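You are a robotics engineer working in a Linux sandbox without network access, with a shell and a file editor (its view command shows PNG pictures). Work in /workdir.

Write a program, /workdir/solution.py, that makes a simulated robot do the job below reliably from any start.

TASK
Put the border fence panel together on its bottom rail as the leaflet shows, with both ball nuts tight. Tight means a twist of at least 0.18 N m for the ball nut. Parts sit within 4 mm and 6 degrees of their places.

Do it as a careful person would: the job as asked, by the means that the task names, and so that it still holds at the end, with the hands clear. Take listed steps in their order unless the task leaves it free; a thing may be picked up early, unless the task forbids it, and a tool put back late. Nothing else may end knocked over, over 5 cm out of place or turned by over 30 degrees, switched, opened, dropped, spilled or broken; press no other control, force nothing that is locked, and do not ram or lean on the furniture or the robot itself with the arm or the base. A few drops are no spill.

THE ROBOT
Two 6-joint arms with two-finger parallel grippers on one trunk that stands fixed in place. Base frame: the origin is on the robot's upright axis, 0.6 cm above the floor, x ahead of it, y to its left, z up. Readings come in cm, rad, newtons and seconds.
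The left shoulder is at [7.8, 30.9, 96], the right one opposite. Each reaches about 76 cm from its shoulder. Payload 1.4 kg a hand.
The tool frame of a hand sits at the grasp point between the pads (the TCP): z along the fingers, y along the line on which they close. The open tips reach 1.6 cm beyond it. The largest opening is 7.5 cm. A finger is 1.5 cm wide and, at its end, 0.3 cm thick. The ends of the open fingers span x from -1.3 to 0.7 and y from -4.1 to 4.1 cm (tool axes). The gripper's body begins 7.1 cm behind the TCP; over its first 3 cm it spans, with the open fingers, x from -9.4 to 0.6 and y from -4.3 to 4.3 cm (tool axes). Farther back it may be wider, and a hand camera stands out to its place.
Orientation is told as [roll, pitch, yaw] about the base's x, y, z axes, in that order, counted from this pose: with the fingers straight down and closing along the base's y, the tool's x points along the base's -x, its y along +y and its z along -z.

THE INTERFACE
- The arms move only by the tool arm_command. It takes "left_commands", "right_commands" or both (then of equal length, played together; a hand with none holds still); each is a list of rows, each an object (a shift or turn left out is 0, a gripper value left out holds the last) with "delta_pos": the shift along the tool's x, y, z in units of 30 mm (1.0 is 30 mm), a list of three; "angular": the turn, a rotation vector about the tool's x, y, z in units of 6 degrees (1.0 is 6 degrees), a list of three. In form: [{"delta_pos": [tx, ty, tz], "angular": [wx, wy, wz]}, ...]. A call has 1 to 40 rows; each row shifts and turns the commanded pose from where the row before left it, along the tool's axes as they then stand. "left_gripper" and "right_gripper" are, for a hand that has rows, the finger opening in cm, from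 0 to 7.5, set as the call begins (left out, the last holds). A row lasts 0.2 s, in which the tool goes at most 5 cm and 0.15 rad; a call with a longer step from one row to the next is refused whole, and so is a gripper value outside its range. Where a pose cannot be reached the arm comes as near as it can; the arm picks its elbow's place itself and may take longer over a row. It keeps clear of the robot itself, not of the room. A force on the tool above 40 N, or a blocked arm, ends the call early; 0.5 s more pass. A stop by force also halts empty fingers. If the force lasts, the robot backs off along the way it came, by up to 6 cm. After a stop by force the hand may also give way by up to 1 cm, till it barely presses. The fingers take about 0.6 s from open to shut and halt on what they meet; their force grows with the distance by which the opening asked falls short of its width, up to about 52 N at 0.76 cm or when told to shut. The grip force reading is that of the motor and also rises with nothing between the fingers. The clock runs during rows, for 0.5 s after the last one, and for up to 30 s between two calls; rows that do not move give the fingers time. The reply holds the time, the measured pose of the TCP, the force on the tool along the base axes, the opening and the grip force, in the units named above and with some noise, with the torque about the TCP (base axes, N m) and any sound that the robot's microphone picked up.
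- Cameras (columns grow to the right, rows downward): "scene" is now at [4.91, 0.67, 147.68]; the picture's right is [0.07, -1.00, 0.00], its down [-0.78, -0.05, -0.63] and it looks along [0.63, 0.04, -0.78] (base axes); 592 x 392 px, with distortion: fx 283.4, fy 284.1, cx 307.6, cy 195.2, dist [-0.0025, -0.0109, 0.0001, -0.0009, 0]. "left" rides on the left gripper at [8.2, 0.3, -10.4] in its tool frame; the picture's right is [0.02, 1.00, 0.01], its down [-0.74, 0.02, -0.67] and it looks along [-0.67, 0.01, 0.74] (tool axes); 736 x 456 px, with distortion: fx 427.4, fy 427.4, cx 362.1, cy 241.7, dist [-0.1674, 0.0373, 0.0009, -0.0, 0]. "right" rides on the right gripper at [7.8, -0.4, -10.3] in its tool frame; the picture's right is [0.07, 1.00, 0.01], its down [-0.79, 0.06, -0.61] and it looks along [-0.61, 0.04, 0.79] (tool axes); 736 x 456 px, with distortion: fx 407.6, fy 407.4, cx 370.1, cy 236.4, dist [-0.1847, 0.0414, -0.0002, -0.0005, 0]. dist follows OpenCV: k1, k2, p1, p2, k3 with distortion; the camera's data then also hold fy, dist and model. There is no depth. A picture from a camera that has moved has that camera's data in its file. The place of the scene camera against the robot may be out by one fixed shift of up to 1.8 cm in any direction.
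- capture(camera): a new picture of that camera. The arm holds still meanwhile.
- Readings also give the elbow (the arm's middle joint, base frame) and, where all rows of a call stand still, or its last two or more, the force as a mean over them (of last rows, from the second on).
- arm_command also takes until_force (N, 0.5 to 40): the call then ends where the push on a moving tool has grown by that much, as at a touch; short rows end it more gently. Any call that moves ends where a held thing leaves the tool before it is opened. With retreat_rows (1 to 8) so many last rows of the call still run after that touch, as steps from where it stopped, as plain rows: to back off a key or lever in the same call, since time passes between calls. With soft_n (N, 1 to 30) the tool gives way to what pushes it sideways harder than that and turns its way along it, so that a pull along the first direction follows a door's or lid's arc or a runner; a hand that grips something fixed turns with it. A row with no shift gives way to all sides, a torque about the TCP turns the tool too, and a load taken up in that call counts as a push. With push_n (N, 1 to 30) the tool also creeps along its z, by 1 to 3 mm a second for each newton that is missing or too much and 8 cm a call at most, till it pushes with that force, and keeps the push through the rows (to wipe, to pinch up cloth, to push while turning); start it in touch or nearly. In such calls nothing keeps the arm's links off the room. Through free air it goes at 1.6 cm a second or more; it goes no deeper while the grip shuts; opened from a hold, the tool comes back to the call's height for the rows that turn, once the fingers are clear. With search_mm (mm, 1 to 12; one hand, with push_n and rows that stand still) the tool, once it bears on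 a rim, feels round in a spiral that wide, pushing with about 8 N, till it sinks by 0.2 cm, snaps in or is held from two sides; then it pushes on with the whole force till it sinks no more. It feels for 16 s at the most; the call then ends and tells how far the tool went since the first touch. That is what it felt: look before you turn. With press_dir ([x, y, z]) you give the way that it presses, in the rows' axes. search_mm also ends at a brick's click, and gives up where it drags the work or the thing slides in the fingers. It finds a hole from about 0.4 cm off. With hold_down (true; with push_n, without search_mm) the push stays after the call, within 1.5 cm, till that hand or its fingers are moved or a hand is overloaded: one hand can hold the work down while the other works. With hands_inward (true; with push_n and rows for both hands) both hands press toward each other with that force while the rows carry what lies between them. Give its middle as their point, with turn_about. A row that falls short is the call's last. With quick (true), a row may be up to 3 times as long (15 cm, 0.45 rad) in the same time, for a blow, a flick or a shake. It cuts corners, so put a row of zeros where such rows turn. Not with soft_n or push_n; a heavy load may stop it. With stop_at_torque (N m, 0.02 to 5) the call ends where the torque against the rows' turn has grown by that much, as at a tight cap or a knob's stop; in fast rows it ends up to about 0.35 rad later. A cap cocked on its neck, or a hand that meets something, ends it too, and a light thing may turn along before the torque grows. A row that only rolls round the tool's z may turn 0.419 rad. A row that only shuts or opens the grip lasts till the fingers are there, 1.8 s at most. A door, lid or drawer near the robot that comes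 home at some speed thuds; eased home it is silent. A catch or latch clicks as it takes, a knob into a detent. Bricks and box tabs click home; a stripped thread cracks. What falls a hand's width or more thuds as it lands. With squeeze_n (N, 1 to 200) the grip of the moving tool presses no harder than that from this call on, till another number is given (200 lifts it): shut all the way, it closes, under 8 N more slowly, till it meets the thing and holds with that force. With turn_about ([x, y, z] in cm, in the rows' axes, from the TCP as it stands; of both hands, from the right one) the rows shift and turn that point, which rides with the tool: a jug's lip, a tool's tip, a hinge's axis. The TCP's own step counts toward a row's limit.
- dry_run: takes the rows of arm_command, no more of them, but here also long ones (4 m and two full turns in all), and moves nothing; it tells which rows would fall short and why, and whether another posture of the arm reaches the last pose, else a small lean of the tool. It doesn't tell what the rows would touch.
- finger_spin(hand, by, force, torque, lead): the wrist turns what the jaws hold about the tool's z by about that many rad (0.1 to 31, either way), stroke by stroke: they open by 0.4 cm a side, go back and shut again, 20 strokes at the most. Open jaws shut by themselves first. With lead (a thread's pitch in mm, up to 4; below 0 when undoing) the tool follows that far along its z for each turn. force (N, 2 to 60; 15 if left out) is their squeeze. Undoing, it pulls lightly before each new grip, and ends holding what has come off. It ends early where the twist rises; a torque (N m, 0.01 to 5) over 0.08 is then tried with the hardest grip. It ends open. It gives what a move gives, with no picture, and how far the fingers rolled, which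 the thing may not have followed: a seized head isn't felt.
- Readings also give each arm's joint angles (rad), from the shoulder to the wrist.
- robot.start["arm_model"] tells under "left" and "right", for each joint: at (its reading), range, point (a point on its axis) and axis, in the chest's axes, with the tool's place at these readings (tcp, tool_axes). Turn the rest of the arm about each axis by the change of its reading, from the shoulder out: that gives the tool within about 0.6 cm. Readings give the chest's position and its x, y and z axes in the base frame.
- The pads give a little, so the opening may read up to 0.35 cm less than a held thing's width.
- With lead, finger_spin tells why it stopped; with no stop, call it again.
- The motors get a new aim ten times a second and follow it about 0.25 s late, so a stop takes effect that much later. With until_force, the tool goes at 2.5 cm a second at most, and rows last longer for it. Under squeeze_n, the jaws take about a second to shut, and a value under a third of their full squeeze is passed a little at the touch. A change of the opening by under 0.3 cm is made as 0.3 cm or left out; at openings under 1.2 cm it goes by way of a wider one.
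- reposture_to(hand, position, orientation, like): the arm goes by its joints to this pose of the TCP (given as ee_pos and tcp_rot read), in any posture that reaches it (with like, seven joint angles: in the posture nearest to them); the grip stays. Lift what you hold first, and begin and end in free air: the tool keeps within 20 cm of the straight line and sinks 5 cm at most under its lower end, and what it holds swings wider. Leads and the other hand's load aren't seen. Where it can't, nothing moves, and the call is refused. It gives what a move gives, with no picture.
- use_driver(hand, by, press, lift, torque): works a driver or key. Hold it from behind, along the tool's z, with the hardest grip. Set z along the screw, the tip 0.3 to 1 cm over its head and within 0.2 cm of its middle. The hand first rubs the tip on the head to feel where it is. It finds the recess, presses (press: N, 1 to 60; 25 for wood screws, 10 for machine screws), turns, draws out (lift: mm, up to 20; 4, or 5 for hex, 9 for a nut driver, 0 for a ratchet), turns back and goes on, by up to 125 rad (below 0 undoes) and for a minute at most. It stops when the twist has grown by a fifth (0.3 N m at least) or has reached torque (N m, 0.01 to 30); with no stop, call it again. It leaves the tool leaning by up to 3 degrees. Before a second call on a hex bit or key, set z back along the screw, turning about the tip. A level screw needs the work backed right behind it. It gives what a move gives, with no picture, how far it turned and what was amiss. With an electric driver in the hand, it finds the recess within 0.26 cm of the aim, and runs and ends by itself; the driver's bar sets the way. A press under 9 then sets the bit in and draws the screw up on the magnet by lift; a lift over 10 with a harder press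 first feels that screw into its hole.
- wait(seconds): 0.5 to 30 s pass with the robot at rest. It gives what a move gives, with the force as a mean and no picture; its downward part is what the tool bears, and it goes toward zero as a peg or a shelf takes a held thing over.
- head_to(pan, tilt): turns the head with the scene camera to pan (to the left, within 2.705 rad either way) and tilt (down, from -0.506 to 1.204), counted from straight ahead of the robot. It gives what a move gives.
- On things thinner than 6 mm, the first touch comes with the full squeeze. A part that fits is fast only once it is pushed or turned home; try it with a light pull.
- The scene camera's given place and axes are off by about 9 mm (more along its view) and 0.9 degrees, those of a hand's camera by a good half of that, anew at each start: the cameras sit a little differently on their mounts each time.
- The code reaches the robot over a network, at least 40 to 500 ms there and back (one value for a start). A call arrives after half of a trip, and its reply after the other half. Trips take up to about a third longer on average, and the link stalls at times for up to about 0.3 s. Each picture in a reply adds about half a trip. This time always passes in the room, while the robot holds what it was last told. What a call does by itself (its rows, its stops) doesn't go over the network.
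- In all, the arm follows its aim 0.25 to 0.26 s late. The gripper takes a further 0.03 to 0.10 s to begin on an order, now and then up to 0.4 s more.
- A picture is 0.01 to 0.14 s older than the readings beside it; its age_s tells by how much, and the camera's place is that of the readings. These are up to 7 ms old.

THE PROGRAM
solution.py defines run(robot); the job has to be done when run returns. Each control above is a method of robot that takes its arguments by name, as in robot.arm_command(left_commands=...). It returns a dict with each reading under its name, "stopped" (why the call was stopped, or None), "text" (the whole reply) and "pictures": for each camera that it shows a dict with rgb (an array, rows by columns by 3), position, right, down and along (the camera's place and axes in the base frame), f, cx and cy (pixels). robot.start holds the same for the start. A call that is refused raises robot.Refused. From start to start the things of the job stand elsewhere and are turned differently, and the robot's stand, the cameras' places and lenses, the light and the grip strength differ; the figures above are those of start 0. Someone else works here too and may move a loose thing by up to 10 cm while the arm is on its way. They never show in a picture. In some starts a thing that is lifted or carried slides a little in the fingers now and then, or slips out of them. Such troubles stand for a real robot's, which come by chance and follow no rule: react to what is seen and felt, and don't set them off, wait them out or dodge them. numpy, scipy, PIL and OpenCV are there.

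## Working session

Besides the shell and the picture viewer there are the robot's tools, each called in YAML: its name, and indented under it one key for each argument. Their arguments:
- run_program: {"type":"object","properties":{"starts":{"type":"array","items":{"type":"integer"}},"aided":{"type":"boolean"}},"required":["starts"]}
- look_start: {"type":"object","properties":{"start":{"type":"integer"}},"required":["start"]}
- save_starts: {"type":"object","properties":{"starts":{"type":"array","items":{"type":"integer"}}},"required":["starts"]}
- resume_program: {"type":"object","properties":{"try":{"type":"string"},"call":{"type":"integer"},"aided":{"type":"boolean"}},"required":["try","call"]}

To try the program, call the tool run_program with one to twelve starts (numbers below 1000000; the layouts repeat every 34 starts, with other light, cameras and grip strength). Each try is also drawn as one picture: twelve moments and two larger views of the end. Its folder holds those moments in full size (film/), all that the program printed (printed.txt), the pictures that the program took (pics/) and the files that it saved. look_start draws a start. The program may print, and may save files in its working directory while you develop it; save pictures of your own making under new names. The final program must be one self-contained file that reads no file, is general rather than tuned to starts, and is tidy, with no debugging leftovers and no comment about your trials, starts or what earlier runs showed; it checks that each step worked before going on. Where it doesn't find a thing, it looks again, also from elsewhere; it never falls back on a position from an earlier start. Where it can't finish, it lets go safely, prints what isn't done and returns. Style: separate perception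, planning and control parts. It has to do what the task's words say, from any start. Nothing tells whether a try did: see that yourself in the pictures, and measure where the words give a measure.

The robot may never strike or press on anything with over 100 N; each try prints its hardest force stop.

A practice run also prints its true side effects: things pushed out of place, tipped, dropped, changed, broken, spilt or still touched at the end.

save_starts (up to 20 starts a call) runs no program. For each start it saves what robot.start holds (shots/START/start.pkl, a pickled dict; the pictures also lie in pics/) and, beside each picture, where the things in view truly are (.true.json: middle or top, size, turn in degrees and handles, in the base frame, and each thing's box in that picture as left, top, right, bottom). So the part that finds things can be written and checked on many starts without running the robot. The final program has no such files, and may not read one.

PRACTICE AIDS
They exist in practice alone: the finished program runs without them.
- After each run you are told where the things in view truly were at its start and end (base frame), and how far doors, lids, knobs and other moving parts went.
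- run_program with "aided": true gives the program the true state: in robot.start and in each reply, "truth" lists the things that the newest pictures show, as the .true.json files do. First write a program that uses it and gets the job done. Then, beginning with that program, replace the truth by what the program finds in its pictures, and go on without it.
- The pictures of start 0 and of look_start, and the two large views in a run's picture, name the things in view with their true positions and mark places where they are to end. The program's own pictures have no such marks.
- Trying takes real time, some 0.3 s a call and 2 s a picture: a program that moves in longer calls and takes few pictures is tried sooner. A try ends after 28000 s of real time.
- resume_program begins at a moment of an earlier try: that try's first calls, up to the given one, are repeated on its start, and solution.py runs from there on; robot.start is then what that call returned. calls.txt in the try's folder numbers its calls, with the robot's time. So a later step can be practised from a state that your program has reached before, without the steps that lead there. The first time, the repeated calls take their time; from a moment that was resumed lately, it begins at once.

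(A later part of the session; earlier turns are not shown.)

```bash
cd /workdir/dev; cat src/70_skills.py src/80_job.py hooks.py e7.py build.py ed.py
```

```text
# =============================================================================
# Control: skills
# =============================================================================

PARKED = np.array([0.9, -0.45, 0.15, 1.1, 0, 0])
ROUGH = (0.25, 0.25, 0.3, 0.03, 0.03, 0.03)
GRASPING = (0.13, 0.13, 0.13, 0.02, 0.02, 0.03)
MATING = (0.1, 0.1, 0.35, 0.02, 0.02, 0.035)
SLIP = (0.12, 0.01, 0.12, 0.004, 0.03, 0.004)
SETTLING = (0.1, 0.1, 0.2, 0.02, 0.02, 0.03)
NUDGE = (0.15, 0.15, 0.003, 0.0003, 0.0003, 0.01)


def parked(arm):
    return PARKED * (SIDES[arm.name], 1, 1, 1, 1, 1)


class Hands:
    """What the two arms can do with a part."""

    def __init__(self, world, driver, eyes):
        self.world, self.driver, self.eyes = world, driver, eyes

    def park(self, arm):
        if np.abs(parked(arm) - arm.joints).max() > 0.05:
            self.driver.travel(arm, parked(arm))

    def go(self, arm, joints, opening=None):
        """Travels to the joint angles, sending the other arm away if that is in the way."""
        other = self.world.other(arm)
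        if np.isfinite(joints).all():
            (centres, radii), (others, sizes) = arm.spheres(joints, arm.opening), other.spheres(other.joints, other.opening)
            if (cdist(centres, others) - radii[:, None] - sizes).min() < 9:
                self.park(other)
        try:
            self.driver.travel(arm, joints, opening)
        except Setback:
            self.park(other)
            self.driver.travel(arm, joints, opening)

    def go_to_any(self, arm, views):
        """Takes the open hand to the first of the view points that it can get to."""
        for joints in views[:3]:
            with contextlib.suppress(Setback):
                self.driver.travel(arm, joints, FULL_OPENING)
                return True
        return False

    def inspect(self, part, arm):
        """Looks at a part, from new view points if need be. Tells whether it is where it is thought to be."""
        for looker in (None, arm, self.world.other(arm)):
            if not looker or self.go_to_any(looker, views_of_part(self.world, looker, part, (18, 34))):
                if self.eyes.look(looker or arm, part)[part]:
                    return True
            if part not in self.world.parts:
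                return False
        self.world.lose(part)
        return False

    def has_load(self, arm):
        width = arm.load.kind.width * self.world.size
        return 0.6 * width < arm.opening < 1.45 * width

    def check_grip(self, arm):
        if not self.has_load(arm):
            raise Setback(f"the {arm.load.kind.name} is not in the fingers")

    def reach_for(self, arm, part, hold, opening):
        """Brings the open fingers round a part."""
        driver = self.driver
        for _ in range(3):
            expected = part.centre
            self.go(arm, arm.solve(standoff(part.kind, part.pose @ hold)), opening)
            if not self.eyes.look(arm, part)[part]:
                if part in self.world.parts:
                    self.inspect(part, arm)
                raise Setback(f"the {part.kind.name} is not to be seen where it was")
            if norm(part.centre - expected) < 0.8:
                break
        grasp = part.pose @ hold
        driver.settle(arm, standoff(part.kind, grasp), arm.pose[:3, 3], ROUGH, 3)
        driver.glide(arm, grasp)
        driver.settle(arm, grasp, apply(arm.pose, (0, 0, 1)), GRASPING, 4)

    def pick(self, move):
        arm, part, driver = move.arm, move.part, self.driver
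        self.reach_for(arm, part, move.hold, move.opening)
        driver.grip(arm, 0)
        driver.relax(arm)
        self.world.seize(arm, part)
        self.check_grip(arm)
        self.lift(arm, lift_of(part.kind))
        self.eyes.look(arm, part)

    def lift(self, arm, rise):
        """Raises the load, by stages if it comes out of a hole in which it may jam."""
        start = arm.pose
        for height in (1.8, rise) if arm.load.kind in BARS else (rise,):
            self.driver.glide(arm, shift(z=height) @ start, free=height == rise)
            if arm.pose[2, 3] - start[2, 3] < 0.85 * height - 1.1:
                raise Setback(f"the {arm.load.kind.name} does not come up")
        self.check_grip(arm)

    def aim(self, mates, axes, height):
        """The tool pose that holds the carried part, with these axes against the rail, so high above where it mates."""
        part = mates[0].part
        place = pose((self.world.rail.pose @ axes)[:3, :3])
        points, targets = np.array([mate.point for mate in mates]), np.array([mate.there for mate in mates])
        if len(mates) > 1:
            run = targets[-1] - targets[0]
            place = turn(Z, wrap(np.arctan2(run[1], run[0]) - heading(place), np.pi)) @ place
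        place[:3, 3] = targets.mean(axis=0) + height * UP - apply(place, points.mean(axis=0) * self.world.size)
        return place @ inverse(part.local)

    def confirm(self, arm, mates, limit):
        """Looks at the mates, with the other hand too if need be, till their gaps are well known."""
        things = dict.fromkeys([mate.base for mate in mates] + [arm.load])
        helper, used = self.world.other(arm), [arm]
        self.eyes.look(arm, *things)
        for _ in range(1 + len(mates)):
            worst = max(mates, key=lambda mate: mate.doubt)
            if worst.doubt < limit or not self.go_to_any(helper, views_of_mate(self.world, helper, worst)):
                break
            self.eyes.look(helper, *things)
            used = [helper]
        return used[0], things

    def engage(self, arm, mates, axes):
        """Lowers the load till its mates have entered each other."""
        driver, part = self.driver, arm.load
        span = max(abs(mate.point[0]) for mate in mates)
        tolerances = np.minimum(MATING, (1, 1, 1, 1, 1, 0.12 / (span + 1)))

        def middle():
            return np.mean([mate.here for mate in mates], axis=0)

        def is_in():
            if part.kind is TOP_RAIL:
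                part.loosen(SLIP, arm.pose)
                self.eyes.look(watcher, *things)
            log('   depth', [mate.here - mate.there for mate in mates], (arm.command - arm.joints - driver.trails[arm].lead(arm.joints, 0)) * 1e3)
            return all(mate.here[2] < mate.there[2] - 0.4 for mate in mates)

        for attempt in range(4):
            if attempt or part.kind is TOP_RAIL or mates[0].doubt > 0.13:
                driver.glide(arm, self.aim(mates, axes, 0.9))
                watcher, things = self.confirm(arm, mates, 0.1 / (1 + attempt))
                log('doubt', mates[0].doubt, rel_truth(part))
            if part.kind is POST:
                diagonal = self.world.rail.pose[:3, :2] @ (np.sign(mates[0].base_point[0]), -(-1) ** attempt) / 2 ** 0.5
                tools = corner_first(self.aim(mates, axes, 0), mates[0].there, diagonal)
                driver.glide(arm, tools[0])
                driver.settle(arm, tools[0], middle(), tolerances, 5)
                driver.press(arm, tools, middle(), np.outer(np.arange(len(tools)) > 6, 1.5 * diagonal)
                             - np.outer(np.arange(len(tools)) > 2, 2 * UP))
            else:
                driver.settle(arm, self.aim(mates, axes, 0.6), middle(), tolerances, 5)
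                heights = np.linspace(0.5, -0.5, 6)
                driver.press(arm, shift(z=heights) @ self.aim(mates, axes, 0), middle(), np.outer(heights < -0.2, -2 * UP))
            if is_in():
                return
            tool = self.aim(mates, axes, -0.4)
            driver.press(arm, spiral(tool, middle(), 0.35, 0.3 / (span + 6)), middle(), -2.5 * UP)
            if is_in():
                return
            part.loosen(SLIP, arm.pose)
            self.world.rail.loosen(NUDGE)
        raise Setback(f"the {part.kind.name} does not go in")

    def let_go(self, arm, seat, opening):
        part = arm.load
        self.driver.relax(arm)
        part.seat = seat
        part.ride_on(self.world.rail if seat else self.world.table)
        self.driver.grip(arm, max(opening, arm.opening + 1.0))
        part.loosen(SETTLING)
        if seat:
            self.world.rail.loosen(NUDGE)
        self.driver.glide(arm, standoff(part.kind, arm.pose), 1.0)

    def bring(self, arm, tool):
        self.go(arm, arm.solve(tool))
        self.check_grip(arm)
        arm.load.loosen(SLIP, arm.pose)

    def set_down(self, arm, station):
        driver, part = self.driver, arm.load

        def tool(height):
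            return shift(z=height) @ station.pose @ inverse(part.local)

        self.bring(arm, tool(station.rise))
        self.eyes.look(arm, part)
        driver.glide(arm, tool(0.6))
        driver.settle(arm, tool(0.5), part.centre, (0.4, 0.4, 0.25, 0.02, 0.02, 0.08), 4)
        driver.press(arm, tool(np.linspace(0.4, -0.1, 5)), part.centre, -0.5 * UP)

    def fit(self, arm, station):
        """Takes the load to its seat."""
        driver, part, seat = self.driver, arm.load, station.seat
        stages = stages_of(self.world, part, seat, station.pose)
        axes = inverse(self.world.rail.pose) @ station.pose
        self.bring(arm, self.aim(stages[0], axes, 2.5))
        if seat.kind is SHOE:
            driver.glide(arm, self.aim(stages[0], axes, 0.8))
            self.confirm(arm, stages[0], 0.08)
            driver.settle(arm, self.aim(stages[0], axes, 0.15), part.point(), (0.07, 0.07, 0.12, 0.03, 0.03, 0.025))
        else:
            for mates in stages:
                self.engage(arm, mates, axes)
            depth = self.world.on_rail(seat.x, seat.z)[2, 3] - mates[0].there[2]
            driver.glide(arm, self.aim(mates, axes, depth - 0.3), 0.4, free=False)

    def carry_out(self, move):
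        arm, part, seat = move.arm, move.part, move.target.seat
        if not part.is_held:
            return self.pick(move)
        if seat:
            self.fit(arm, move.target)
        else:
            self.set_down(arm, move.target)
        self.let_go(arm, seat, move.opening)
        if not self.inspect(part, arm):
            raise Setback(f"the {part.kind.name} is not where it was put")
        log('PUT', part.kind.name, seat and (seat.x, round(seat.misfit(part), 2)), rel_truth(part))
        if seat and seat.misfit(part) > 1:
            part.seat = None
            raise Setback(f"the {part.kind.name} does not sit right")


# =============================================================================
# Control: the job
# =============================================================================

class Job:
    def __init__(self, robot):
        self.robot, self.world = robot, World()
        for name in SIDES:
            self.world.arms[name] = Arm(self.world, name, robot.start, robot.start["pictures"][name])
        self.driver = Driver(robot, self.world)
        self.eyes = Eyes(robot, self.world, self.driver)
        self.hands = Hands(self.world, self.driver, self.eyes)

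    def get_bearings(self):
        """Draws the arms in and aside, and finds the fixtures, turning the head if it must."""
        for arm in self.world.arms.values():
            drawn_in = np.r_[arm.joints[0], PARKED[1:]]
            self.driver.follow(arm, np.r_[np.linspace(arm.joints, drawn_in, 8), np.linspace(drawn_in, parked(arm), 14)])
        self.driver.call("wait", seconds=0.5)
        pan, tilt = self.robot.start["head pan, tilt"]
        for aside in (0.3, -0.3, 0):
            scene = self.eyes.overview()
            if not self.world.missing(*FIXTURES):
                return scene
            self.driver.call("head_to", pan=pan + aside, tilt=tilt)
            self.world.head = None
        raise Setback("the bottom rail, the boards and the leaflet are not all to be seen")

    def calibrate(self, arm):
        """Learns the errors of an arm and its camera from views of the rail and of its own fingers."""
        world = self.world
        self.eyes.look(arm, arm)
        for distances in ((28, 38), (20, 30), (18, 28)):
            last = unit(arm.camera.pose[:3, 3] - world.rail.centre)
            views = views_of_part(world, arm, world.rail, distances, lambda way: (way @ last < 0.88) & (way[:, 2] > 0.55))
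            if self.hands.go_to_any(arm, views):
                self.eyes.look(arm, world.rail, arm)

    def search(self, scene, most_views):
        """Looks round with the hands, and in between with the head, till the kit is complete."""
        world = self.world
        search, vain_views = Search(world, scene, world.clue), 0
        for _ in range(most_views):
            if not world.missing(*LOOSE_KINDS):
                break
            vain_views += not world.unsure
            if vain_views % 5 == 2 or len(world.of_kind(*BARS)) < 6 and vain_views < 2:
                self.overlook()
                vain_views += 1
            arm, views = search.next_views()
            if self.hands.go_to_any(arm, views):
                self.eyes.look(arm)
                search.note_view(arm)
            else:
                self.hands.park(world.other(arm))
        world.clue = None

    def overlook(self):
        for arm in self.world.arms.values():
            self.hands.park(arm)
        return self.eyes.overview()

    def prepare(self):
        scene = self.get_bearings()
        for arm in self.world.arms.values():
            self.hands.park(self.world.other(arm))
            self.calibrate(arm)
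        self.search(scene, 25)

    def recover(self):
        """After a setback: lets an empty hand open, and takes the hands up from the work."""
        for arm in self.world.arms.values():
            if arm.load and not self.hands.has_load(arm):
                kind = arm.load.kind
                self.world.lose(arm.load)
                self.driver.grip(arm, kind.width + 1.5)
                self.driver.glide(arm, standoff(kind, arm.pose))
            elif arm.load:
                self.driver.glide(arm, shift(z=2) @ arm.pose)

    def step(self):
        """Makes the next move. Tells whether there was one."""
        world = self.world
        if not any(arm.load for arm in world.arms.values()):
            self.eyes.overview()
            if world.clue is not None:
                self.search(self.overlook(), 12)
        move = next_move(world)
        if move:
            log('MOVE', move.part.kind.name, move.arm.name, move.part.centre, 'cost %.1f' % move.cost, 'hold', move.hold[:3, 3], 'tilt %.0f' % (np.arccos(-move.hold[2, 2]) / DEG), move.target.seat.x if move.target.seat else move.target.pose[:3, 3])
            try:
                self.hands.carry_out(move)
            except Setback as setback:
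                print(f"Setback: {setback}.")
                log('SETBACK', setback)
                move.part.setbacks += 1
                self.recover()
        return move is not None
# dev hooks: logging, overlays, checkpoints. Exec'd inside the solution's namespace.
import pickle,time,os,copy
np.set_printoptions(precision=2,suppress=True,linewidth=200)
exec(open('/workdir/dev/draw.py').read());exec(open('/workdir/dev/lay.py').read())
class H: calls=0;t=0;n=0;truth=[];labels={};world=None;shot=None;verbose=False;t0=time.time();pic=None;cam=None;reply=None
def log(*a):
    if '/runs/' not in os.getcwd(): return print(*a)
    with open('log.txt','a') as f: print('[%d %.0f]'%(H.calls,H.t),*a,file=f)
ALLK={k.name:k for k in list(globals().values()) if isinstance(k,Kind)}
class Pk(pickle.Pickler):
    def persistent_id(s,o):
        if isinstance(o,Kind): return o.name
        if isinstance(o,Spy): return '@robot'
        if isinstance(o,Picture): return ('@pic',o.meta)
class Upk(pickle.Unpickler):
    def persistent_load(s,i):
        if isinstance(i,tuple): m=dict(i[1]);m['rgb']=np.zeros(m['shape'],np.uint8);return Picture(m)
        return getattr(H,'robot',None) if i=='@robot' else ALLK[i]
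def dump(o,f):
    with open(f,'wb') as h: Pk(h).dump(o)
def undump(f): return Upk(open(f,'rb')).load()
_pi=Picture.__init__
def _pinit(s,shot): _pi(s,shot);s.meta={k:v for k,v in shot.items() if k!='rgb'};s.meta['shape']=shot['rgb'].shape
Picture.__init__=_pinit
def flush_overlay():
    if H.pic is not None and H.world is not None:
        im=overlay(H.world,H.pic,H.cam,labels=H.labels,zoom=1 if H.pic.rgb.shape[1]>700 else 2)
        cv2.imwrite('p%03d_%d%s.jpg'%(H.n-1,H.calls,H.name[0]),im,[1,92])
        log('pic',H.n-1,H.name,' '.join('%s%s:%s'%('' if v[0] else '!',k.kind.name.replace('picket ','').replace('bud ','').replace('ball ','').replace('end ','')[:2] if hasattr(k,'kind') else 'hand',v[1]) for k,v in H.labels.items() if k in H.world.members))
    H.pic=None;H.labels={}
class Spy:
    def __init__(s,r): s.r=r;s.start=r.start;s.Refused=r.Refused;H.robot=s;H.truth=r.start.get('truth') or []
    def __getattr__(s,name):
        def f(**kw):
            flush_overlay();H.calls+=1
            try: r=getattr(s.r,name)(**kw)
            except s.Refused as e: log('REFUSED',e);raise
            H.t=r.get('time',H.t);H.reply=r
            if r.get('truth'): H.truth=r['truth']
            if name=='capture':
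                sh=r['pictures'][kw['camera']];H.name=kw['camera'];os.makedirs('raw',exist_ok=True)
                dump(dict(meta={k:v for k,v in sh.items() if k!='rgb'},png=cv2.imencode('.jpg',sh['rgb'],[1,97,cv2.IMWRITE_JPEG_SAMPLING_FACTOR,cv2.IMWRITE_JPEG_SAMPLING_FACTOR_444])[1],world=H.world,truth=H.truth,cam=kw['camera']),'raw/%03d.pkl'%H.n);H.n+=1
            else:
                extra=[l for l in r['text'].split('head pan')[-1].split('\n')[1:] if l.strip() and not l.startswith('truth')]
                if r.get('stopped') or extra: log('!!',name,r.get('stopped'),' | '.join(extra)[:400])
            return r
        return f
_m=World.match
def _match(s,picture,camera,thing,*a,**k):
    f=_m(s,picture,camera,thing,*a,**k);H.pic,H.cam,H.world=picture,camera,s
    if f: H.labels[thing]=(False,'%.2f/%.0f'%(f.support,f.surprise));f.thing=thing
    return f
World.match=_match
_a=World.accept
def _accept(s,f): _a(s,f);H.labels[f.thing]=(True,'%.2f/%.0f'%(f.support,f.surprise))
World.accept=_accept
_s=Driver.settle
def _settle(s,arm,tool,point,tol,*a,**k):
    c=H.calls;rid=apply(inverse(arm.pose),point);e0=apply(tool,rid)-point;r=_s(s,arm,tool,point,tol,*a,**k)
    log('   settle',H.calls-c,'%.2f'%r,e0,'->',apply(tool,rid)-apply(arm.pose,rid),'F',arm.force);return r
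Driver.settle=_settle
_p=Driver.play
def _play(s,arm,*a,**k):
    r=_p(s,arm,*a,**k)
    with open('joints.txt','a') as f: print(H.calls,'%.1f'%H.t,arm.name,arm.load.kind.name.replace(' ','_') if arm.load else '-',arm.opening,*['%.4f'%x for x in np.r_[arm.joints,arm.command-arm.joints,s.trails[arm].ways,arm.force,arm.moment]],file=f)
    return r
Driver.play=_play
def true_of(part):
    c=[t for t in H.truth if t['name']==part.kind.name]
    return min(c,key=lambda t:norm(np.array(t['centre'])-part.centre),default=None)
def rel_truth(part):
    t,r=true_of(part),true_of(part.world.rail)
    if not t or not r: return 'no truth'
    yaw=wrap(r['yaw']*DEG+QUARTER,np.pi)-QUARTER;R=shift(*r['centre'][:2],r['foot_top_z'][0])@turn(Z,yaw);k=r['size'][0]/32
    return 'true %s yaw %.0f tilt %s | believed %s yaw %.1f lean %.1f'%(apply(inverse(R),t['centre'])/k,wrap(t['yaw']*DEG-yaw,QUARTER)/DEG,t['tilt'],apply(inverse(part.world.rail.pose),part.centre)/part.world.size,wrap(heading(part.pose)-heading(part.world.rail.pose),QUARTER)/DEG,lean(part.pose)/DEG)
def checkpoint(obj,tag):
    flush_overlay();dump((obj,H.calls,H.n),'ck_%d.pkl'%H.calls);log('CHECKPOINT',tag,'real %.0fs'%(time.time()-H.t0))
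def restore(f):
    obj,H.calls,H.n=undump(f);return obj

def audit(w,tr):
    r=[t for t in tr if t['name']=='bottom rail'][0];yaw=wrap(r['yaw']*DEG+QUARTER,np.pi)-QUARTER
    T=shift(*r['centre'][:2],r['foot_top_z'][0])@turn(Z,yaw)@inverse(w.rail.pose);out=[];used=set();worst=0
    for t in tr:
        p=min(w.of_kind(BOTTOM_RAIL,*LOOSE_KINDS),key=lambda p:norm(apply(T,p.centre)-t['centre']));dd=norm(apply(T,p.centre)-t['centre'])
        if dd>2: out.append('MISS %s %s'%(t['name'],np.round(t['centre'][:2])));continue
        used.add(p);worst=max(worst,dd);dy=wrap(heading(T@p.pose)-t['yaw']*DEG,p.kind.period)/DEG
        if p.kind.name!=t['name']: out.append('%s as %s'%(t['name'],p.kind.name+'?'*(2-p.certainty)))
        elif abs(lean(p.pose)/DEG-t['tilt'])>6 or abs(dy)>8 or p.certainty<2: out.append('%s%s lean %.0f/%s dyaw %.0f'%(t['name'],'?'*(2-p.certainty),lean(p.pose)/DEG,t['tilt'],dy))
    out+=['+%s%s%s %.0f'%(p.kind.name.split()[-1],'?'*(2-p.certainty),p.centre[:2].round(),lean(p.pose)/DEG) for p in w.parts if p not in used and p.kind not in FIXTURES]
    return 'k %.3f/%.3f worst %.1f; '%(w.size,r['size'][0]/32,worst)+'; '.join(out)
def start_no(): return int(os.getcwd().split('start')[-1].split('_')[0])
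import traceback
def run(robot):
    robot=Spy(robot);stop=ARGS[0]
    if len(ARGS)>1: j=restore('/workdir/runs/'+ARGS[1]);H.world=j.world
    else: j=Job(robot);H.world=j.world;j.prepare();checkpoint(j,'prepared');log('AUDIT',audit(j.world,saved_truth(start_no())))
    w=j.world
    try:
      while open_seats(w) and stop not in open_seats(w)[0].kind.name and sum(p.setbacks for p in w.parts)<3 and j.step():
        checkpoint(j,'')
    except Exception: log(traceback.format_exc())
    flush_overlay()
import glob,sys,os
src=''.join(open(f).read() for f in sorted(glob.glob('/workdir/dev/src/*.py')))
open('/workdir/dev/sol.py','w').write(src+"\nexec(open('/workdir/dev/hooks.py').read())\n")
if len(sys.argv)>1:
    if sys.argv[1]=='final': open('/workdir/solution.py','w').write(src)
    else: open('/workdir/solution.py','w').write("import sys\nsys.path.insert(0,'/workdir/dev')\nimport sol\nfrom sol import *\nARGS=%r\n"%sys.argv[2:]+open('/workdir/dev/'+sys.argv[1]).read())
import glob
def edit(p,*pairs):
    p=glob.glob('/workdir/dev/src/'+p+'*')[0] if p[0].isdigit() else '/workdir/dev/'+p
    s=open(p).read()
    for a,b in zip(pairs[::2],pairs[1::2]):
        if isinstance(a,tuple):
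            assert s.count(a[0])==1,(p,a,s.count(a[0]));i=s.index(a[0]);j=s.index(a[1],i+1) if a[1] else len(s);s=s[:i]+b+s[j:]
        else:
            assert s.count(a)==1,(p,a,s.count(a));s=s.replace(a,b)
    open(p,'w').write(s)
```

```bash
cd /workdir/dev; cat src/40_finder.py; cat lay.py sheet.py crop.py
```

```text
# =============================================================================
# Perception: finding things whose places are not known
# =============================================================================

CLOSE_VIEW = 42.0
LOOK_ALIKES = ((POST,), (PLAIN, TWISTED), (TOP_RAIL,), (FINIAL,), (SHOE, NUT))


def bench_grid(world, step, low=(14, -85), high=(95, 85)):
    """Points on the bench and its boards, as far as an arm can reach and a little more."""
    xs, ys = np.meshgrid(*(np.arange(first, last, step) for first, last in zip(low, high)))
    points = np.c_[xs.ravel(), ys.ravel(), np.zeros(xs.size)]
    points = points[np.hypot(points[:, 0] - 6, np.abs(points[:, 1]) - 30) < 90]
    points[:, 2] = world.support(points)
    return points


@dataclass
class Guess:
    """Where a thing may be, with spreads in world axes about its middle, and what it stands in or on."""
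    kind: Kind
    place: np.ndarray
    spread: tuple
    holder: Frame
    merit: float = 0.0


class Finder:
    """Searches one picture: first by colour, then by edges, and last by fitting the outline.

    The unknown parts are those that this picture has not borne out; they are looked for anew.
    """

    def __init__(self, world, picture, camera, unknown=()):
        self.world, self.picture, self.camera, self.unknown = world, picture, camera, list(unknown)
        self.is_close, self.to_eye = camera is not world.head, inverse(camera.pose)
        self.pixel = 1.15 * (camera.pose[2, 3] - world.bench + 4) / picture.focal
        self.edges = picture.edge_maps((0, 0), picture.valid.shape[::-1])
        self.warmth, self.masks = self._colours()

    def pixels(self, points):
        return self.picture.project(apply(self.to_eye, points))

    def cells(self, points):
        """Row and column of the points; those outside the picture fall on its rim."""
        pixels, (rows, columns) = self.pixels(points) + 0.5, self.picture.valid.shape
        return pixels[..., 1].clip(0, rows - 1).astype(int), pixels[..., 0].clip(0, columns - 1).astype(int)

    def window(self, width):
        return np.ones((int(width / self.pixel) | 1,) * 2, np.uint8)

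    def uncovered(self, boards=False):
        """Which pixels show neither the robot nor a known thing."""
        world, eye, mask = self.world, self.camera.pose, self.picture.valid.astype(np.uint8)
        solids = [apply(part.pose, solid * part.size) for part in world.parts if part not in self.unknown
                  for solid in part.shape.solids[int(part.kind in (RACK, BOARD) and not boards):]]
        solids += [apply(world.table.pose, list(itertools.product(*zip(low + (0, 2, 1), high - (0, 2, 3)))))
                   for low, high in world.clutter] + ROBOT_BODY.solids[:1]
        for arm in world.arms.values():
            solids += [apply(arm.pose, solid) for solid in hand_shape(arm.opening).solids]
            if arm is not self.camera.parent:
                solids += [centre + ring(0, radius + 0.5, sides=12) @ eye[:3, :3].T
                           for centre, radius in zip(*arm.spheres(arm.joints, arm.opening))]
        for solid in solids:
            if ((solid - eye[:3, 3]) @ eye[:3, 2]).min() > 1:
                cv2.fillConvexPoly(mask, cv2.convexHull(np.round(self.pixels(solid)).astype(np.int32)), 0)
        return cv2.erode(mask, np.ones((3, 3), np.uint8)) > 0

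    def _colours(self):
        """How warm each pixel is and which material it may show, judged against the colour of the bench."""
        rgb = cv2.GaussianBlur(self.picture.rgb, (0, 0), 0.7)
        spots = bench_grid(self.world, 1.0, (28, -60), (80, 60))
        cells = self.cells(spots[self.world.inside_boards(spots) < 0])
        samples = rgb[cells][self.uncovered()[cells]]
        red, green, blue = samples.T
        samples = samples[(green > 55) & (2 * green > red + blue) & (red < 1.35 * blue)]
        shade = rgb / (np.median(samples, axis=0) if len(samples) > 20 else np.median(rgb)) + 0.03
        red, green, blue = np.moveaxis(shade, 2, 0)
        light, warmth = shade.mean(axis=2), (red - blue) / (red + blue)
        purple = cv2.GaussianBlur((red + blue - 2 * green) / (3 * light), (0, 0), 0.7)
        darkness = light / cv2.morphologyEx(light, cv2.MORPH_CLOSE, self.window(9))
        glow = warmth - cv2.morphologyEx(warmth, cv2.MORPH_OPEN, self.window(5))
        iron = ((darkness < 0.75) & (warmth < 0.12)) | ((darkness < 0.5) & (warmth < 0.3))
        return warmth, {
            "iron": iron, "steel": iron | ((purple > 0.012) & (warmth < 0.15) & (light < 1.3)),
            "brass": (warmth > 0.3) & (glow > 0.07) & (purple < 0.05), "wood": warmth > 0.14,
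            "paper": cv2.erode(darkness, self.window(8)) < 0.75,
            "bench": (np.abs(warmth) < 0.08) & (darkness > 0.6) & (light > 0.35)}

    def colour_shares(self, spots, offsets, mask, least):
        """Which spots have enough of these offsets on the mask: 1 is right, -1 wrong and 0 covered."""
        index, right, wrong = np.arange(len(spots)), np.zeros(len(spots)), np.zeros(len(spots))
        for some in np.split(offsets, (1, 4)):
            values = mask[self.cells(spots[index, None] + some)]
            right[index] += (values > 0).sum(axis=1)
            wrong[index] += (values < 0).sum(axis=1)
            index = index[wrong[index] <= 2 + right[index]]
        shares = right / (right + wrong + 1)
        return np.where((right > 0.35 * len(offsets)) & (shares > least), shares, 0)

    def edge_merits(self, kind, turned, spots, edges):
        """How well the outline of a thing with these axes meets the picture's edges at each spot."""
        size, merits = self.world.size_of(kind), np.zeros(len(spots))
        tiles = np.floor(spots[:, :2] / (90 * self.pixel)) @ (1, 1000)
        for tile in np.unique(tiles):
            some = spots[tiles == tile]
            seen = self.to_eye @ shift(*some.mean(axis=0)) @ turned
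            points, normals = OutlineFitter(self.picture, kind.shape, seen, size, np.eye(7), Screen()).outline(np.zeros(7))
            if len(points) > 15:
                few = np.searchsorted(np.cumsum(emphasis(normals)), np.linspace(0.01, 0.99, 50))
                ways = np.round(np.arctan2(normals[few, 1], normals[few, 0]) / np.pi * EDGE_DIRECTIONS).astype(int)
                cells = self.cells(some[:, None] + apply(turned, points[few] * size))
                merits[tiles == tile] = edges[(ways % EDGE_DIRECTIONS, *cells)].mean(axis=1)
        return merits

    def spots_for(self, kind, step):
        spots, eye = bench_grid(self.world, step), self.camera.pose[:3, 3]
        if kind in LOOSE_KINDS:
            spots = spots[self.world.inside_bench(spots) > -0.5]
            for leaflet in self.world.of_kind(LEAFLET):
                along, back, _ = apply(inverse(leaflet.pose), spots).T
                spots = spots[(np.abs(along) > 19) | (back < 0)]
        else:
            spots[:, 2] = self.world.bench
            if kind is not BOTTOM_RAIL:
                spots = spots[norm(spots - self.world.rail.centre) < 48]
        return spots[norm(spots - eye) < CLOSE_VIEW + kind.shape.extent.max() / 2] if self.is_close else spots

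    def guesses(self, kind, leaning, most):
        """The likeliest places for a thing of this kind that rests with this lean."""
        world, size = self.world, self.world.size_of(kind)
        rest = kind.resting(leaning, size)
        length = np.abs(rest[:2, :3] * kind.shape.extent).max()
        step = max(0.3, length / 45)
        turn_step = min(2 * step / length, 0.3 if self.is_close else 0.4)
        if kind.period > np.pi:
            yaws = heading(world.rail.pose) + np.arange(-0.6, 0.6, turn_step)
        else:
            yaws = np.arange(0, kind.period if np.sin(leaning) < 0.1 else 2 * np.pi, turn_step) - np.pi
        mask = np.where(self.masks[kind.material], 1, -1).astype(np.int8) * self.uncovered(kind is BOARD)
        edges = np.array([cv2.dilate(each, self.window(1.3 * step)) for each in self.edges])
        spots = self.spots_for(kind, step) + 0.6 * UP * (kind is TOP_RAIL)
        near_material = cv2.dilate((mask > 0).astype(np.uint8), self.window(1 + length / 10))
        spots = spots[near_material[self.cells(spots + apply(rest, kind.shape.centre * size))] > 0]
        found = [np.zeros((0, 5))]
        for yaw in yaws:
            turned = turn(Z, yaw) @ rest
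            shares = self.colour_shares(spots, apply(turned, kind.shape.core * size), mask, 0.6)
            good = np.flatnonzero(shares)
            merits = self.edge_merits(kind, turned, spots[good], edges) + 0.3 * shares[good]
            found.append(np.c_[spots[good], np.full(len(good), yaw), merits])
        found, chosen = np.concatenate(found), []
        while len(found) and len(chosen) < most and found[:, 4].max() > 0.45:
            best = found[found[:, 4].argmax()]
            chosen.append(best)
            is_crowded = sum(norm(each[:2] - best[:2]) < 2 for each in chosen) > self.is_close
            is_alike = is_crowded | (np.abs(wrap(found[:, 3] - best[3], np.ptp(yaws) + turn_step)) < 1.5 * turn_step)
            found = found[~((norm(found[:, :2] - best[:2]) < 2) & is_alike)]
        return [Guess(kind, shift(*each[:3]) @ turn(Z, each[3]) @ rest,
                      self.spread_at(kind, each[:3], step, turn_step), world.table) for each in chosen]

    def spread_at(self, kind, spot, step, turn_step):
        """Small things may lean on a board's edge, and the top rail on whatever is under it."""
        height, tilt = 0.03, 0.003
        if kind is TOP_RAIL:
            height, tilt = 0.6, 0.05
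        elif kind is LEAFLET:
            tilt = 0.03
        elif kind in (SHOE, NUT, FINIAL):
            height, tilt = (0.35, 0.17) if abs(self.world.inside_boards(spot)) < 2 else (0.04, 0.015)
        return step, step, height, tilt, tilt, 0.6 * turn_step

    def rack_guesses(self, kind):
        holes = [(x, 0) for x in RACK_POSTS] if kind is POST else [(x, RACK_DEPTH) for x in RACK_PICKETS]
        return [Guess(kind, rack.pose @ shift(*self.world.size * np.r_[hole, RACK_FLOOR]),
                      (0.15, 0.15, 0.05, 0.006, 0.006, 0.01), rack) for rack in self.world.of_kind(RACK) for hole in holes]

    def all_guesses(self, kinds, fallen=False):
        """Guesses for things as they are laid out, or for bars that have fallen over."""
        for kind in kinds:
            may_lie = kind not in BARS and (self.is_close or kind is not SHOE)
            for leaning in kind.leans if fallen else (0, *kind.leans * may_lie):
                yield from self.guesses(kind, leaning, 2 + 2 * kind.count)
            if kind in BARS and not fallen:
                yield from self.rack_guesses(kind)

    def share_in_view(self, part):
        return self.world.share_in_view(self.picture, self.camera.pose, self.camera.parent, part, self.unknown)

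    def share_on_material(self, part, mask=True):
        points = apply(part.pose, part.shape.core * self.world.size)
        return (self.masks[part.kind.material] & mask)[self.cells(points)].mean()

    def is_gone(self, part, mask=True):
        """Whether the picture clearly shows that nothing of the kind is where the part should be."""
        is_near = not self.is_close or norm(part.centre - self.camera.pose[:3, 3]) < CLOSE_VIEW
        return is_near and self.share_in_view(part) > 0.8 and self.share_on_material(part, mask) < 0.15

    def block_redness(self, rack):
        """How much redder the blocks of a rack in this pose look than its board."""
        rows = [(0, RACK_TOP), (RACK_DEPTH, RACK_TOP), (-6, BOARD_THICKNESS), (-9, BOARD_THICKNESS)]
        points = np.array([(x, y, z) for y, z in rows for x in np.linspace(-6.5, 6.5, 20)])
        red, green, _ = self.picture.rgb[self.cells(apply(rack, points * self.world.size))].T
        blocks, board = np.percentile(((red - green) / (red + green + 1)).reshape(2, -1), 70, axis=1)
        return blocks - board

    def has_room(self, guess, centre, others):
        """Whether a thing with this middle keeps out of the other parts, and out of the rack's blocks."""
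        for rack in self.world.of_kind(RACK):
            spot, boxes = apply(inverse(rack.pose), centre)[:2] / rack.size, rack.shape.boxes[1:, :, :2]
            if guess.holder is not rack and ((boxes[:, 0] < spot) & (spot < boxes[:, 1])).all(axis=1).any():
                return False
        return all(norm((centre - other.centre)[:2]) > 0.42 * (guess.kind.width + other.kind.width) for other in others)

    def try_out(self, guess, least=np.inf):
        """Fits a guess and notes its merit. With enough of it, the thing joins the world."""
        world, kind = self.world, guess.kind
        others = [other for other in world.of_kind(*LOOSE_KINDS) if other not in self.unknown and not other.is_held]
        part = Part(world, kind, guess.place, guess.holder)
        part.loosen(guess.spread, shift(*part.centre))
        share = self.share_in_view(part)
        fit = world.match(self.picture, self.camera, part) if share > (0.5 if self.is_close else 0.3) else None
        guess.merit = 0
        if fit and fit.shown > 0.4:
            centre = apply(part.pose @ from_twist(fit.change), part.shape.centre * world.size)
            if kind in FIXTURES or self.has_room(guess, centre, others):
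                is_fallen = lean(guess.place) > 0.5 and not (kind is NUT and lean(guess.place) > 1)
                oddness = 2 * is_fallen + (kind in BARS and guess.holder is world.table)
                guess.merit = fit.merit - 0.2 * (1 - fit.shown) - 0.06 * oddness
        if fit and kind is RACK:
            guess.merit += np.clip(5 * self.block_redness(part.pose @ from_twist(fit.change)), 0, 0.3) - 0.3
        if guess.merit < least:
            return world.forget(part)
        if guess.holder is world.table:
            part.loosen((8, 8, 0, 0, 0, 0.3 * (kind in FIXTURES)), shift(*part.centre))
        if self.is_close or kind is TOP_RAIL:
            part.note_sighting(self.camera)
        if part.certainty and kind not in (LEAFLET, BOARD):
            return world.accept(fit)
        part.correct(fit.change)
        return world.tie(part, self.camera)

    def lacks(self, kinds):
        """From afar, look-alikes are only told apart by their number, and one too many is kept in mind."""
        known = [part for part in self.world.of_kind(*kinds) if part not in self.unknown]
        spare = SHOE in kinds and not self.is_close and self.world.missing(*kinds) > 0
        return len(known) < sum(kind.count for kind in kinds) + spare

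    def find(self, kinds, guesses, least):
        """Adopts the best of the guesses, as long as the kit lacks things of these kinds."""
        guesses = list(guesses) if self.lacks(kinds) else []
        for guess in guesses:
            self.try_out(guess)
        for guess in sorted(guesses, key=lambda each: -each.merit):
            if guess.merit > least and self.lacks([guess.kind] if self.is_close else kinds):
                self.try_out(guess, least)
        self.to_eye = inverse(self.camera.pose)

    def find_front(self):
        """The bench's front edge, as a frame before the rail with x along the edge and y onto the bench."""
        yaws, gaps = (each.ravel() for each in np.meshgrid(np.arange(-0.6, 0.6, 0.01), np.arange(12, 40, 0.3)))
        frames = self.world.rail.pose @ turn(Z, yaws) @ shift(y=-gaps)
        along, inward, _, middle = np.moveaxis(frames[:, None, :3], -1, 0)
        line = middle + along * np.linspace(-62, 62, 50)[:, None]
        run = self.pixels(line[:, 30]) - self.pixels(line[:, 20])
        ways = np.round(np.arctan2(run[:, 0], -run[:, 1]) / np.pi * EDGE_DIRECTIONS).astype(int) % EDGE_DIRECTIONS
        on_bench = sum(self.masks["bench"][self.cells(line + depth * inward)] for depth in (1, 2.5, 4.5)) / 3
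        shown = self.uncovered()[self.cells(line)]
        contrast = norm(self.picture.rgb[self.cells(line + inward)] - self.picture.rgb[self.cells(line - inward)])
        merits = self.edges[(ways[:, None], *self.cells(line))] * on_bench ** 2 * contrast / (contrast + 15)
        return frames[np.argmax((merits * shown).sum(axis=1) / (shown.sum(axis=1) + 8) - 0.004 * gaps)]

    def _trace_side(self, board, frame, side, slack, shown):
        """How far the board reaches toward one side of a frame, and how clearly its edge shows there."""
        size, (low, high) = self.world.size, board.shape.boxes[0, :, :2]
        reach, ahead, _, behind = np.roll(np.r_[high, -low], -side) * size
        frame = frame @ turn(Z, side * QUARTER)
        height = BOARD_THICKNESS * size * (apply(inverse(frame), self.camera.pose[:3, 3])[0] < reach)
        outs = np.arange(reach - slack, reach + slack, 0.08)
        points = apply(frame, shift(outs[:, None], np.linspace(1.5 - behind, ahead - 1.5, 30), height)[..., :3, 3])
        inner, outer, beyond = (self.picture.sample(self.pixels(points + out * frame[:3, 0]), self.warmth)
                                for out in (-1.5 * self.pixel, 1.5 * self.pixel, 4.0))
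        usable = shown[self.cells(points)]
        steps = (inner - np.abs(outer)).clip(0, 0.4) * (outer < 0.6 * inner) * np.where(beyond < 0.6 * inner, 1, 0.4)
        steps = (steps * usable).sum(axis=1) / (usable.sum(axis=1) + 6)
        return (outs[steps.argmax()] if steps.max() > 0.07 else reach) / size, steps.max()

    def trace_boards(self, slack):
        """Finds the edges of the boards, whose sizes vary, within this distance of where they are thought to be."""
        shown = self.uncovered()
        for board in self.world.of_kind(RACK, BOARD):
            yaws = np.arange(-0.2, 0.2, 0.01) if board.kind is BOARD and not self.is_close else [0.0]
            sides = np.array([[self._trace_side(board, board.pose @ turn(Z, yaw), side, slack, shown)
                               for side in range(4)] for yaw in yaws])
            best = sides[..., 1].sum(axis=1).argmax()
            board.correct([0, 0, 0, 0, 0, yaws[best]])
            if board.kind is RACK:
                sides[best, ::2, 0] = RACK.shape.extent[0] / 2
            board.shape = board_shape(sides[best, :, 0], board.kind is RACK)

    def find_fixtures(self):
        world = self.world
        for kind in FIXTURES:
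            if world.missing(kind) and (world.rail or kind is BOTTOM_RAIL):
                self.find([kind], self.guesses(kind, 0, 4), 0.2 if kind is LEAFLET else 0.3)
            world.rail = next(iter(world.of_kind(BOTTOM_RAIL)), None)
        if world.front is None and not world.missing(*FIXTURES):
            self.trace_boards(7)
            world.front = self.find_front()
            self.find_clutter()

    def find_clutter(self):
        """Notes the cloths, which are all that is large, warm in colour and not a board."""
        cloth = (self.masks["wood"] & self.uncovered(boards=True)).astype(np.uint8)
        cloth = cv2.morphologyEx(cv2.morphologyEx(cloth, cv2.MORPH_CLOSE, self.window(1.5)), cv2.MORPH_OPEN, self.window(5))
        spots = bench_grid(self.world, 2.5)
        spots = spots[(cloth[self.cells(spots + 2 * UP)] > 0) & (np.abs(spots[:, 1]) > 15)]
        for x in np.unique(spots[:, 0]):
            ys = np.sort(spots[spots[:, 0] == x, 1])
            for run in np.split(ys, np.flatnonzero(np.diff(ys) > 3) + 1):
                self.world.clutter.append((np.r_[x - 1.2, run[0] - 0.5, 0], np.r_[x + 1.2, run[-1] + 0.5, 6]))

    def find_parts(self):
        """Finds what the kit lacks, and drops the suspects that this explains or refutes."""
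        world, least = self.world, 0.62 if self.is_close else 0.5
        for part in world.suspects if not self.is_close else []:
            world.forget(part)
        for kinds in LOOK_ALIKES:
            if kinds[0] in BARS:
                self.find(kinds, (guess for kind in kinds for guess in self.rack_guesses(kind)), least + 0.06)
        for kinds in LOOK_ALIKES:
            self.find(kinds, self.all_guesses(kinds), least)
            standing = [part for part in world.of_kind(*kinds) if lean(part.pose) < 0.5]
            if kinds[0] in BARS and len(standing) < sum(kind.count for kind in kinds):
                self.find(kinds, self.all_guesses(kinds, fallen=True), least)
        unexplained = self.uncovered()
        for part in self.unknown:
            others = [other for other in world.of_kind(*LOOSE_KINDS) if other not in self.unknown]
            if any(norm(other.centre - part.centre) < 2.5 for other in others) or self.is_gone(part, unexplained):
                world.forget(part)
        for part in world.unsure:
            kinds = next(kinds for kinds in LOOK_ALIKES if part.kind in kinds)
            if not world.missing(*([part.kind] if part.certainty else kinds)):
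                world.forget(part)
# world from saved truth, for offline planning tests
import pickle,json,glob
KINDS={k.name:k for k in(BOTTOM_RAIL,SHOE,PLAIN,TWISTED,POST,TOP_RAIL,NUT,FINIAL)}
def saved_truth(st):
    seen={}
    for f in glob.glob(f'/workdir/shots/{st}/pics/*.true.json'):
        for t in json.load(open(f))['things']: seen[(t['name'],tuple(t['centre']))]=t
    return list(seen.values())
def fill_from_truth(w,tr,spread=(.3,.3,.05,.004,.004,.05)):
    r=[t for t in tr if t['name']=='bottom rail'][0];w.kit.value=r['size'][0]/32;w.table.local=shift(z=r['foot_top_z'][0])
    for t in tr:
        yaw=t['yaw']*DEG
        if t is r: yaw=wrap(yaw+QUARTER,np.pi)-QUARTER
        k=KINDS[t['name']]
        p=Part(w,k,shift(*t['centre'])@turn(Z,yaw)@shift(*-k.shape.centre*w.size),w.table);p.loosen(spread);p.certainty=SURE
        if t is r: w.rail=p
        if t['tilt'] or k in BARS: p.loosen([0,0,0,.01+t['tilt']*DEG,.01+t['tilt']*DEG,0])
    pk=w.of_kind(PLAIN,TWISTED);po=w.of_kind(POST);best=None
    for p in po:
      for x in RACK_POSTS:
        for yaw in np.arange(-135,-45,.5)*DEG:
            T=shift(*p.pose[:2,3],w.bench)@turn(Z,yaw)@shift(-x*w.size)
            H=apply(T,np.array([(a,0,0) for a in RACK_POSTS]+[(a,RACK_DEPTH,0) for a in RACK_PICKETS])*w.size)
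            c=sum(min(norm(H[:,:2]-b.pose[:2,3]).min(),1)**2 for b in pk+po)
            if best is None or c<best[0]:best=c,T
    Part(w,RACK,best[1],w.table).shape=board_shape((13.15,13,13.15,14.5),True)
    Part(w,LEAFLET,w.rail.pose@shift(0,22,0),w.table);w.front=w.rail.pose@shift(y=-21)
def world_of(st):
    s=pickle.load(open(f'/workdir/shots/{st}/start.pkl','rb'));w=World()
    for h in SIDES: w.arms[h]=Arm(w,h,s,s['pictures'][h])
    fill_from_truth(w,saved_truth(st));return w
import sys,cv2,numpy as np,glob
# sheet.py dir cols width idx...
d=sys.argv[1];cols=int(sys.argv[2]);w=int(sys.argv[3]);idx=[]
for a in sys.argv[4:]:
    if '-' in a: x,y=a.split('-');idx+=range(int(x),int(y)+1)
    else: idx.append(int(a))
ims=[]
for i in idx:
    f=glob.glob(f'{d}/p{i:03d}*.*')
    if not f: continue
    im=cv2.resize(cv2.imread(f[0]),(w,int(w*456/736)),interpolation=cv2.INTER_AREA if w<736 else cv2.INTER_CUBIC);cv2.putText(im,f[0].split('/')[-1][1:-4],(3,14),0,.5,(0,255,255),1);ims.append(im)
while len(ims)%cols: ims.append(ims[0]*0)
cv2.imwrite('/workdir/tmp/a.png',np.vstack([np.hstack(ims[i:i+cols]) for i in range(0,len(ims),cols)]))
import sys,cv2,numpy as np,glob
# crop.py dir cols size gamma idx:x:y:half ...
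d=sys.argv[1];cols=int(sys.argv[2]);w=int(sys.argv[3]);g=float(sys.argv[4]);ims=[]
for a in sys.argv[5:]:
    i,x,y,r=map(int,a.split(':'))
    im=cv2.imread(glob.glob(f'{d}/p{i:03d}*.*')[0])
    s=w/2/r
    im=cv2.warpAffine(im,np.float32([[s,0,w/2-s*x],[0,s,w/2-s*y]]),(w,w),flags=cv2.INTER_CUBIC)
    im=(255*(im/255.)**g).astype(np.uint8);cv2.putText(im,a,(3,14),0,.5,(0,255,255),1);ims.append(im)
while len(ims)%cols: ims.append(ims[0]*0)
cv2.imwrite('/workdir/tmp/a.png',np.vstack([np.hstack(ims[i:i+cols]) for i in range(0,len(ims),cols)]))
```

View /workdir/start0/pics/000_scene.png

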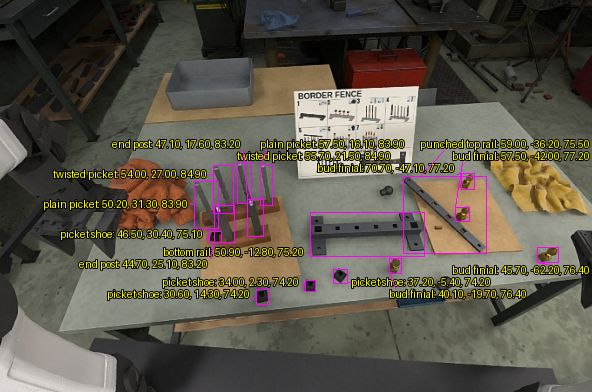

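```bash
cd /workdir/runs; for s in 8 12; do tail -n 28 023_start$s/log.txt | cut -c1-200; echo; done
```

```text
[239 450] doubt 0.07082495214271507 true [-8.34  0.3  16.05] yaw 0 tilt 2 | believed [-8.27  0.21 15.95] yaw -0.1 lean 1.1
[239 450] pic 55 left bo:0.89/1 sh:0.93/0 pl:0.87/4 ba:0.83/21 pu:0.95/5 sh:0.90/4 sh:0.74/7 tw:0.77/3 sh:0.91/4
[244 455]    settle 5 1.94 [-0.12  0.07 -0.34] -> [-0.15 -0.05 -0.14] F [ 1.6  0.3 -3.2]
[245 457]    depth [array([-0.08, -0.03, -0.58])] [ 0.35 -4.87 12.51 -4.21  2.86 -6.14]
[247 459]    settle 2 1.07 [ 0.15  0.12 -0.59] -> [0.07 0.   0.18] F [ 5.6 -2.3 -1.7]
[248 461]    depth [array([-0.  ,  0.08, -1.27])] [ 2.35 12.03  8.75  8.01 -7.97  2.55]
[254 468] PUT plain picket (-8.4, np.float64(0.19)) true [-8.41 -0.08 10.95] yaw 0 tilt 0 | believed [-8.37 -0.06 10.58] yaw 0.1 lean 0.3
[254 468] pic 56 left bo:0.91/1 pl:0.86/2 ba:0.87/19 pu:0.93/6 sh:0.84/2 sh:0.79/3 sh:0.97/1 tw:0.84/5 sh:0.86/3
[254 468] CHECKPOINT  real 603s
[255 468] MOVE plain picket left [45.14 52.73 85.27] cost 0.1 hold [-0.   -0.26 14.89] tilt 40 8.4
[255 468] pic 57 scene !bo:0.91/4 !ba:0.84/0 !bo:0.84/9 !pu:0.91/9 !fi:0.84/0 !fi:0.92/0 !po:0.80/3 !tw:0.55/0 !tw:0.97/1 !fi:0.89/0 !fi:0.89/0 !nu:0.79/0 !nu:0.79/1
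[258 480]    settle 0 0.59 [-0.06 -0.1  -0.02] -> [-0.06 -0.1  -0.02] F [-0.31  0.63  1.7 ]
[258 480] pic 58 left bo:0.97/2 pl:0.86/5 ba:0.88/15 po:0.77/11 tw:0.87/5 tw:0.92/4
[261 485]    settle 2 0.96 [-0.11  0.11  0.04] -> [ 0.   -0.01  0.12] F [-5.4 -4.6 -1.2]
[267 492] pic 59 left pl:0.98/0 ba:0.80/1 tw:0.88/3 tw:0.77/8
[267 492] CHECKPOINT  real 627s
[267 492] MOVE plain picket left [45.29 52.64 90.37] cost 0.0 hold [ 0.   -0.28 14.68] tilt 40 8.4
[271 500] pic 60 left bo:0.98/0 pl:0.88/0 pu:0.99/2 fi:0.94/2 pl:1.00/0
[274 507] doubt 0.039215439350076084 true [ 8.41  0.08 15.66] yaw 0 tilt 0 | believed [ 8.36  0.11 15.63] yaw -0.0 lean 0.4
[274 507] pic 61 right bo:0.99/0 sh:0.86/3 pl:0.91/1 pu:1.00/1 sh:0.82/2
[276 510]    settle 2 0.59 [-0.12 -0.07  0.01] -> [0.03 0.04 0.03] F [ 4.1 -5.2 -1.9]
[277 512]    depth [array([-0.53,  0.33, -1.3 ])] [-2.17 19.72  5.55  5.09 -3.53 -3.42]
[281 515]    settle 4 1.17 [ 0.49 -0.34  0.12] -> [ 0.09 -0.05  0.14] F [ 1.3 -1.  -3.8]
[282 517]    depth [array([-0.09,  0.05, -1.  ])] [  0.84  18.81  17.26   9.65 -18.09  -4.49]
[288 525] PUT plain picket (8.4, np.float64(1.36)) true [ 8.39 -0.02 10.95] yaw 0 tilt 0 | believed [ 8.43 -0.02 10.94] yaw -0.4 lean 0.3
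[288 525] SETBACK the plain picket does not sit right
[288 525] pic 62 left bo:0.85/1 pl:0.88/3 pu:0.98/1 sh:0.82/6 sh:0.95/6 sh:0.75/6 fi:0.88/2 pl:0.96/3 sh:0.97/5
[288 525] CHECKPOINT  real 676s

[208 374] SETBACK the plain picket does not sit right
[208 374] pic 52 left bo:0.99/2 pl:0.82/1 ba:1.00/1 sh:1.00/1 tw:0.88/7
[208 374] CHECKPOINT  real 449s
[209 374] MOVE plain picket right [47.46 -2.1  85.69] cost 0.0 hold [ 0.19 -0.   11.18] tilt 28 -8.4
[209 374] pic 53 scene !bo:0.87/1 !ba:0.82/1 !bo:0.83/0 !pu:0.90/9 !fi:0.90/0 !fi:0.85/1 !po:0.91/1 !pl:0.85/0 !nu:0.90/2 !fi:0.34/0
[213 388] pic 54 right bo:0.95/4 pl:0.92/1 !po:0.68/3 !sh:0.63/6 tw:0.80/4
[215 391]    settle 2 0.78 [-0.1   0.   -0.43] -> [ 0.06  0.   -0.18] F [-1.7 -1.   0.5]
[220 397]    settle 4 10.74 [-0.53 -0.01 -1.3 ] -> [-0.53 -0.04 -1.28] F [-5.2 -4.9  4.5]
[224 402] SETBACK the plain picket does not come up
[225 404] CHECKPOINT  real 487s
[225 404] MOVE plain picket right [47.59 -2.21 85.59] cost 0.0 hold [ 0.11  0.   12.42] tilt 29 -8.4
[229 409] pic 55 right !bo:0.35/26 sh:0.78/3 pl:0.93/11 ba:0.83/3 tw:0.78/19
[232 415] doubt 0.03610075142504292 true [-8.87  0.63 11.28] yaw 0 tilt 5 | believed [-8.57 -0.59 11.31] yaw 2.7 lean 4.7
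[232 415] pic 56 left !bo:0.22/3 sh:0.70/9 pl:0.80/7 !sh:0.37/7 !sh:0.19/2 po:0.89/3
[237 421]    settle 5 14.10 [0.23 0.14 4.44] -> [0.21 0.19 4.61] F [  4.9   3.  -11.2]
[238 424]    depth [array([-0.44, -0.2 , -3.95])] [  0.04 -25.89   3.31  28.76 -16.86  36.81]
[243 429]    settle 5 17.44 [1.49 0.22 2.78] -> [1.51 0.39 2.61] F [ -0.7   0.9 -14.2]
[244 431]    depth [array([-1.32, -0.  , -0.1 ])] [ -3.28  36.87  41.2  -45.69 -11.91  -2.73]
[245 437]    depth [array([ 0.13, -0.67,  0.24])] [  4.33   3.08   7.56 -16.59   1.31   8.77]
[247 438] pic 57 right bo:0.95/12 pl:0.97/0 !sh:0.19/12 tw:0.79/9
[250 446] doubt 0.03246686930404411 true [-8.67  1.53 15.08] yaw -3 tilt 1 | believed [-8.69  1.58 15.05] yaw -3.2 lean 0.8
[250 446] pic 58 left bo:0.83/11 pl:0.92/0 ba:1.00/1 sh:0.84/4 sh:0.86/4 !sh:0.23/7
[255 452]    settle 5 4.48 [-1.78 -0.07 -1.15] -> [-0.21 -0.17 -1.2 ] F [-6.5 -2.5  0.3]
[256 454]    depth [array([-0.17,  0.01, -1.  ])] [-1.72 29.56 26.07  2.3   3.21  2.51]
[262 461] PUT plain picket (-8.4, np.float64(1.48)) true [-8.41 -0.   10.99] yaw 0 tilt 0 | believed [-8.36 -0.02 10.98] yaw -0.1 lean 0.7
[262 461] SETBACK the plain picket does not sit right
[262 461] pic 59 right bo:0.96/6 pl:0.91/1 po:0.84/4 !sh:0.23/1 tw:0.77/1
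[262 461] CHECKPOINT  real 625s
```

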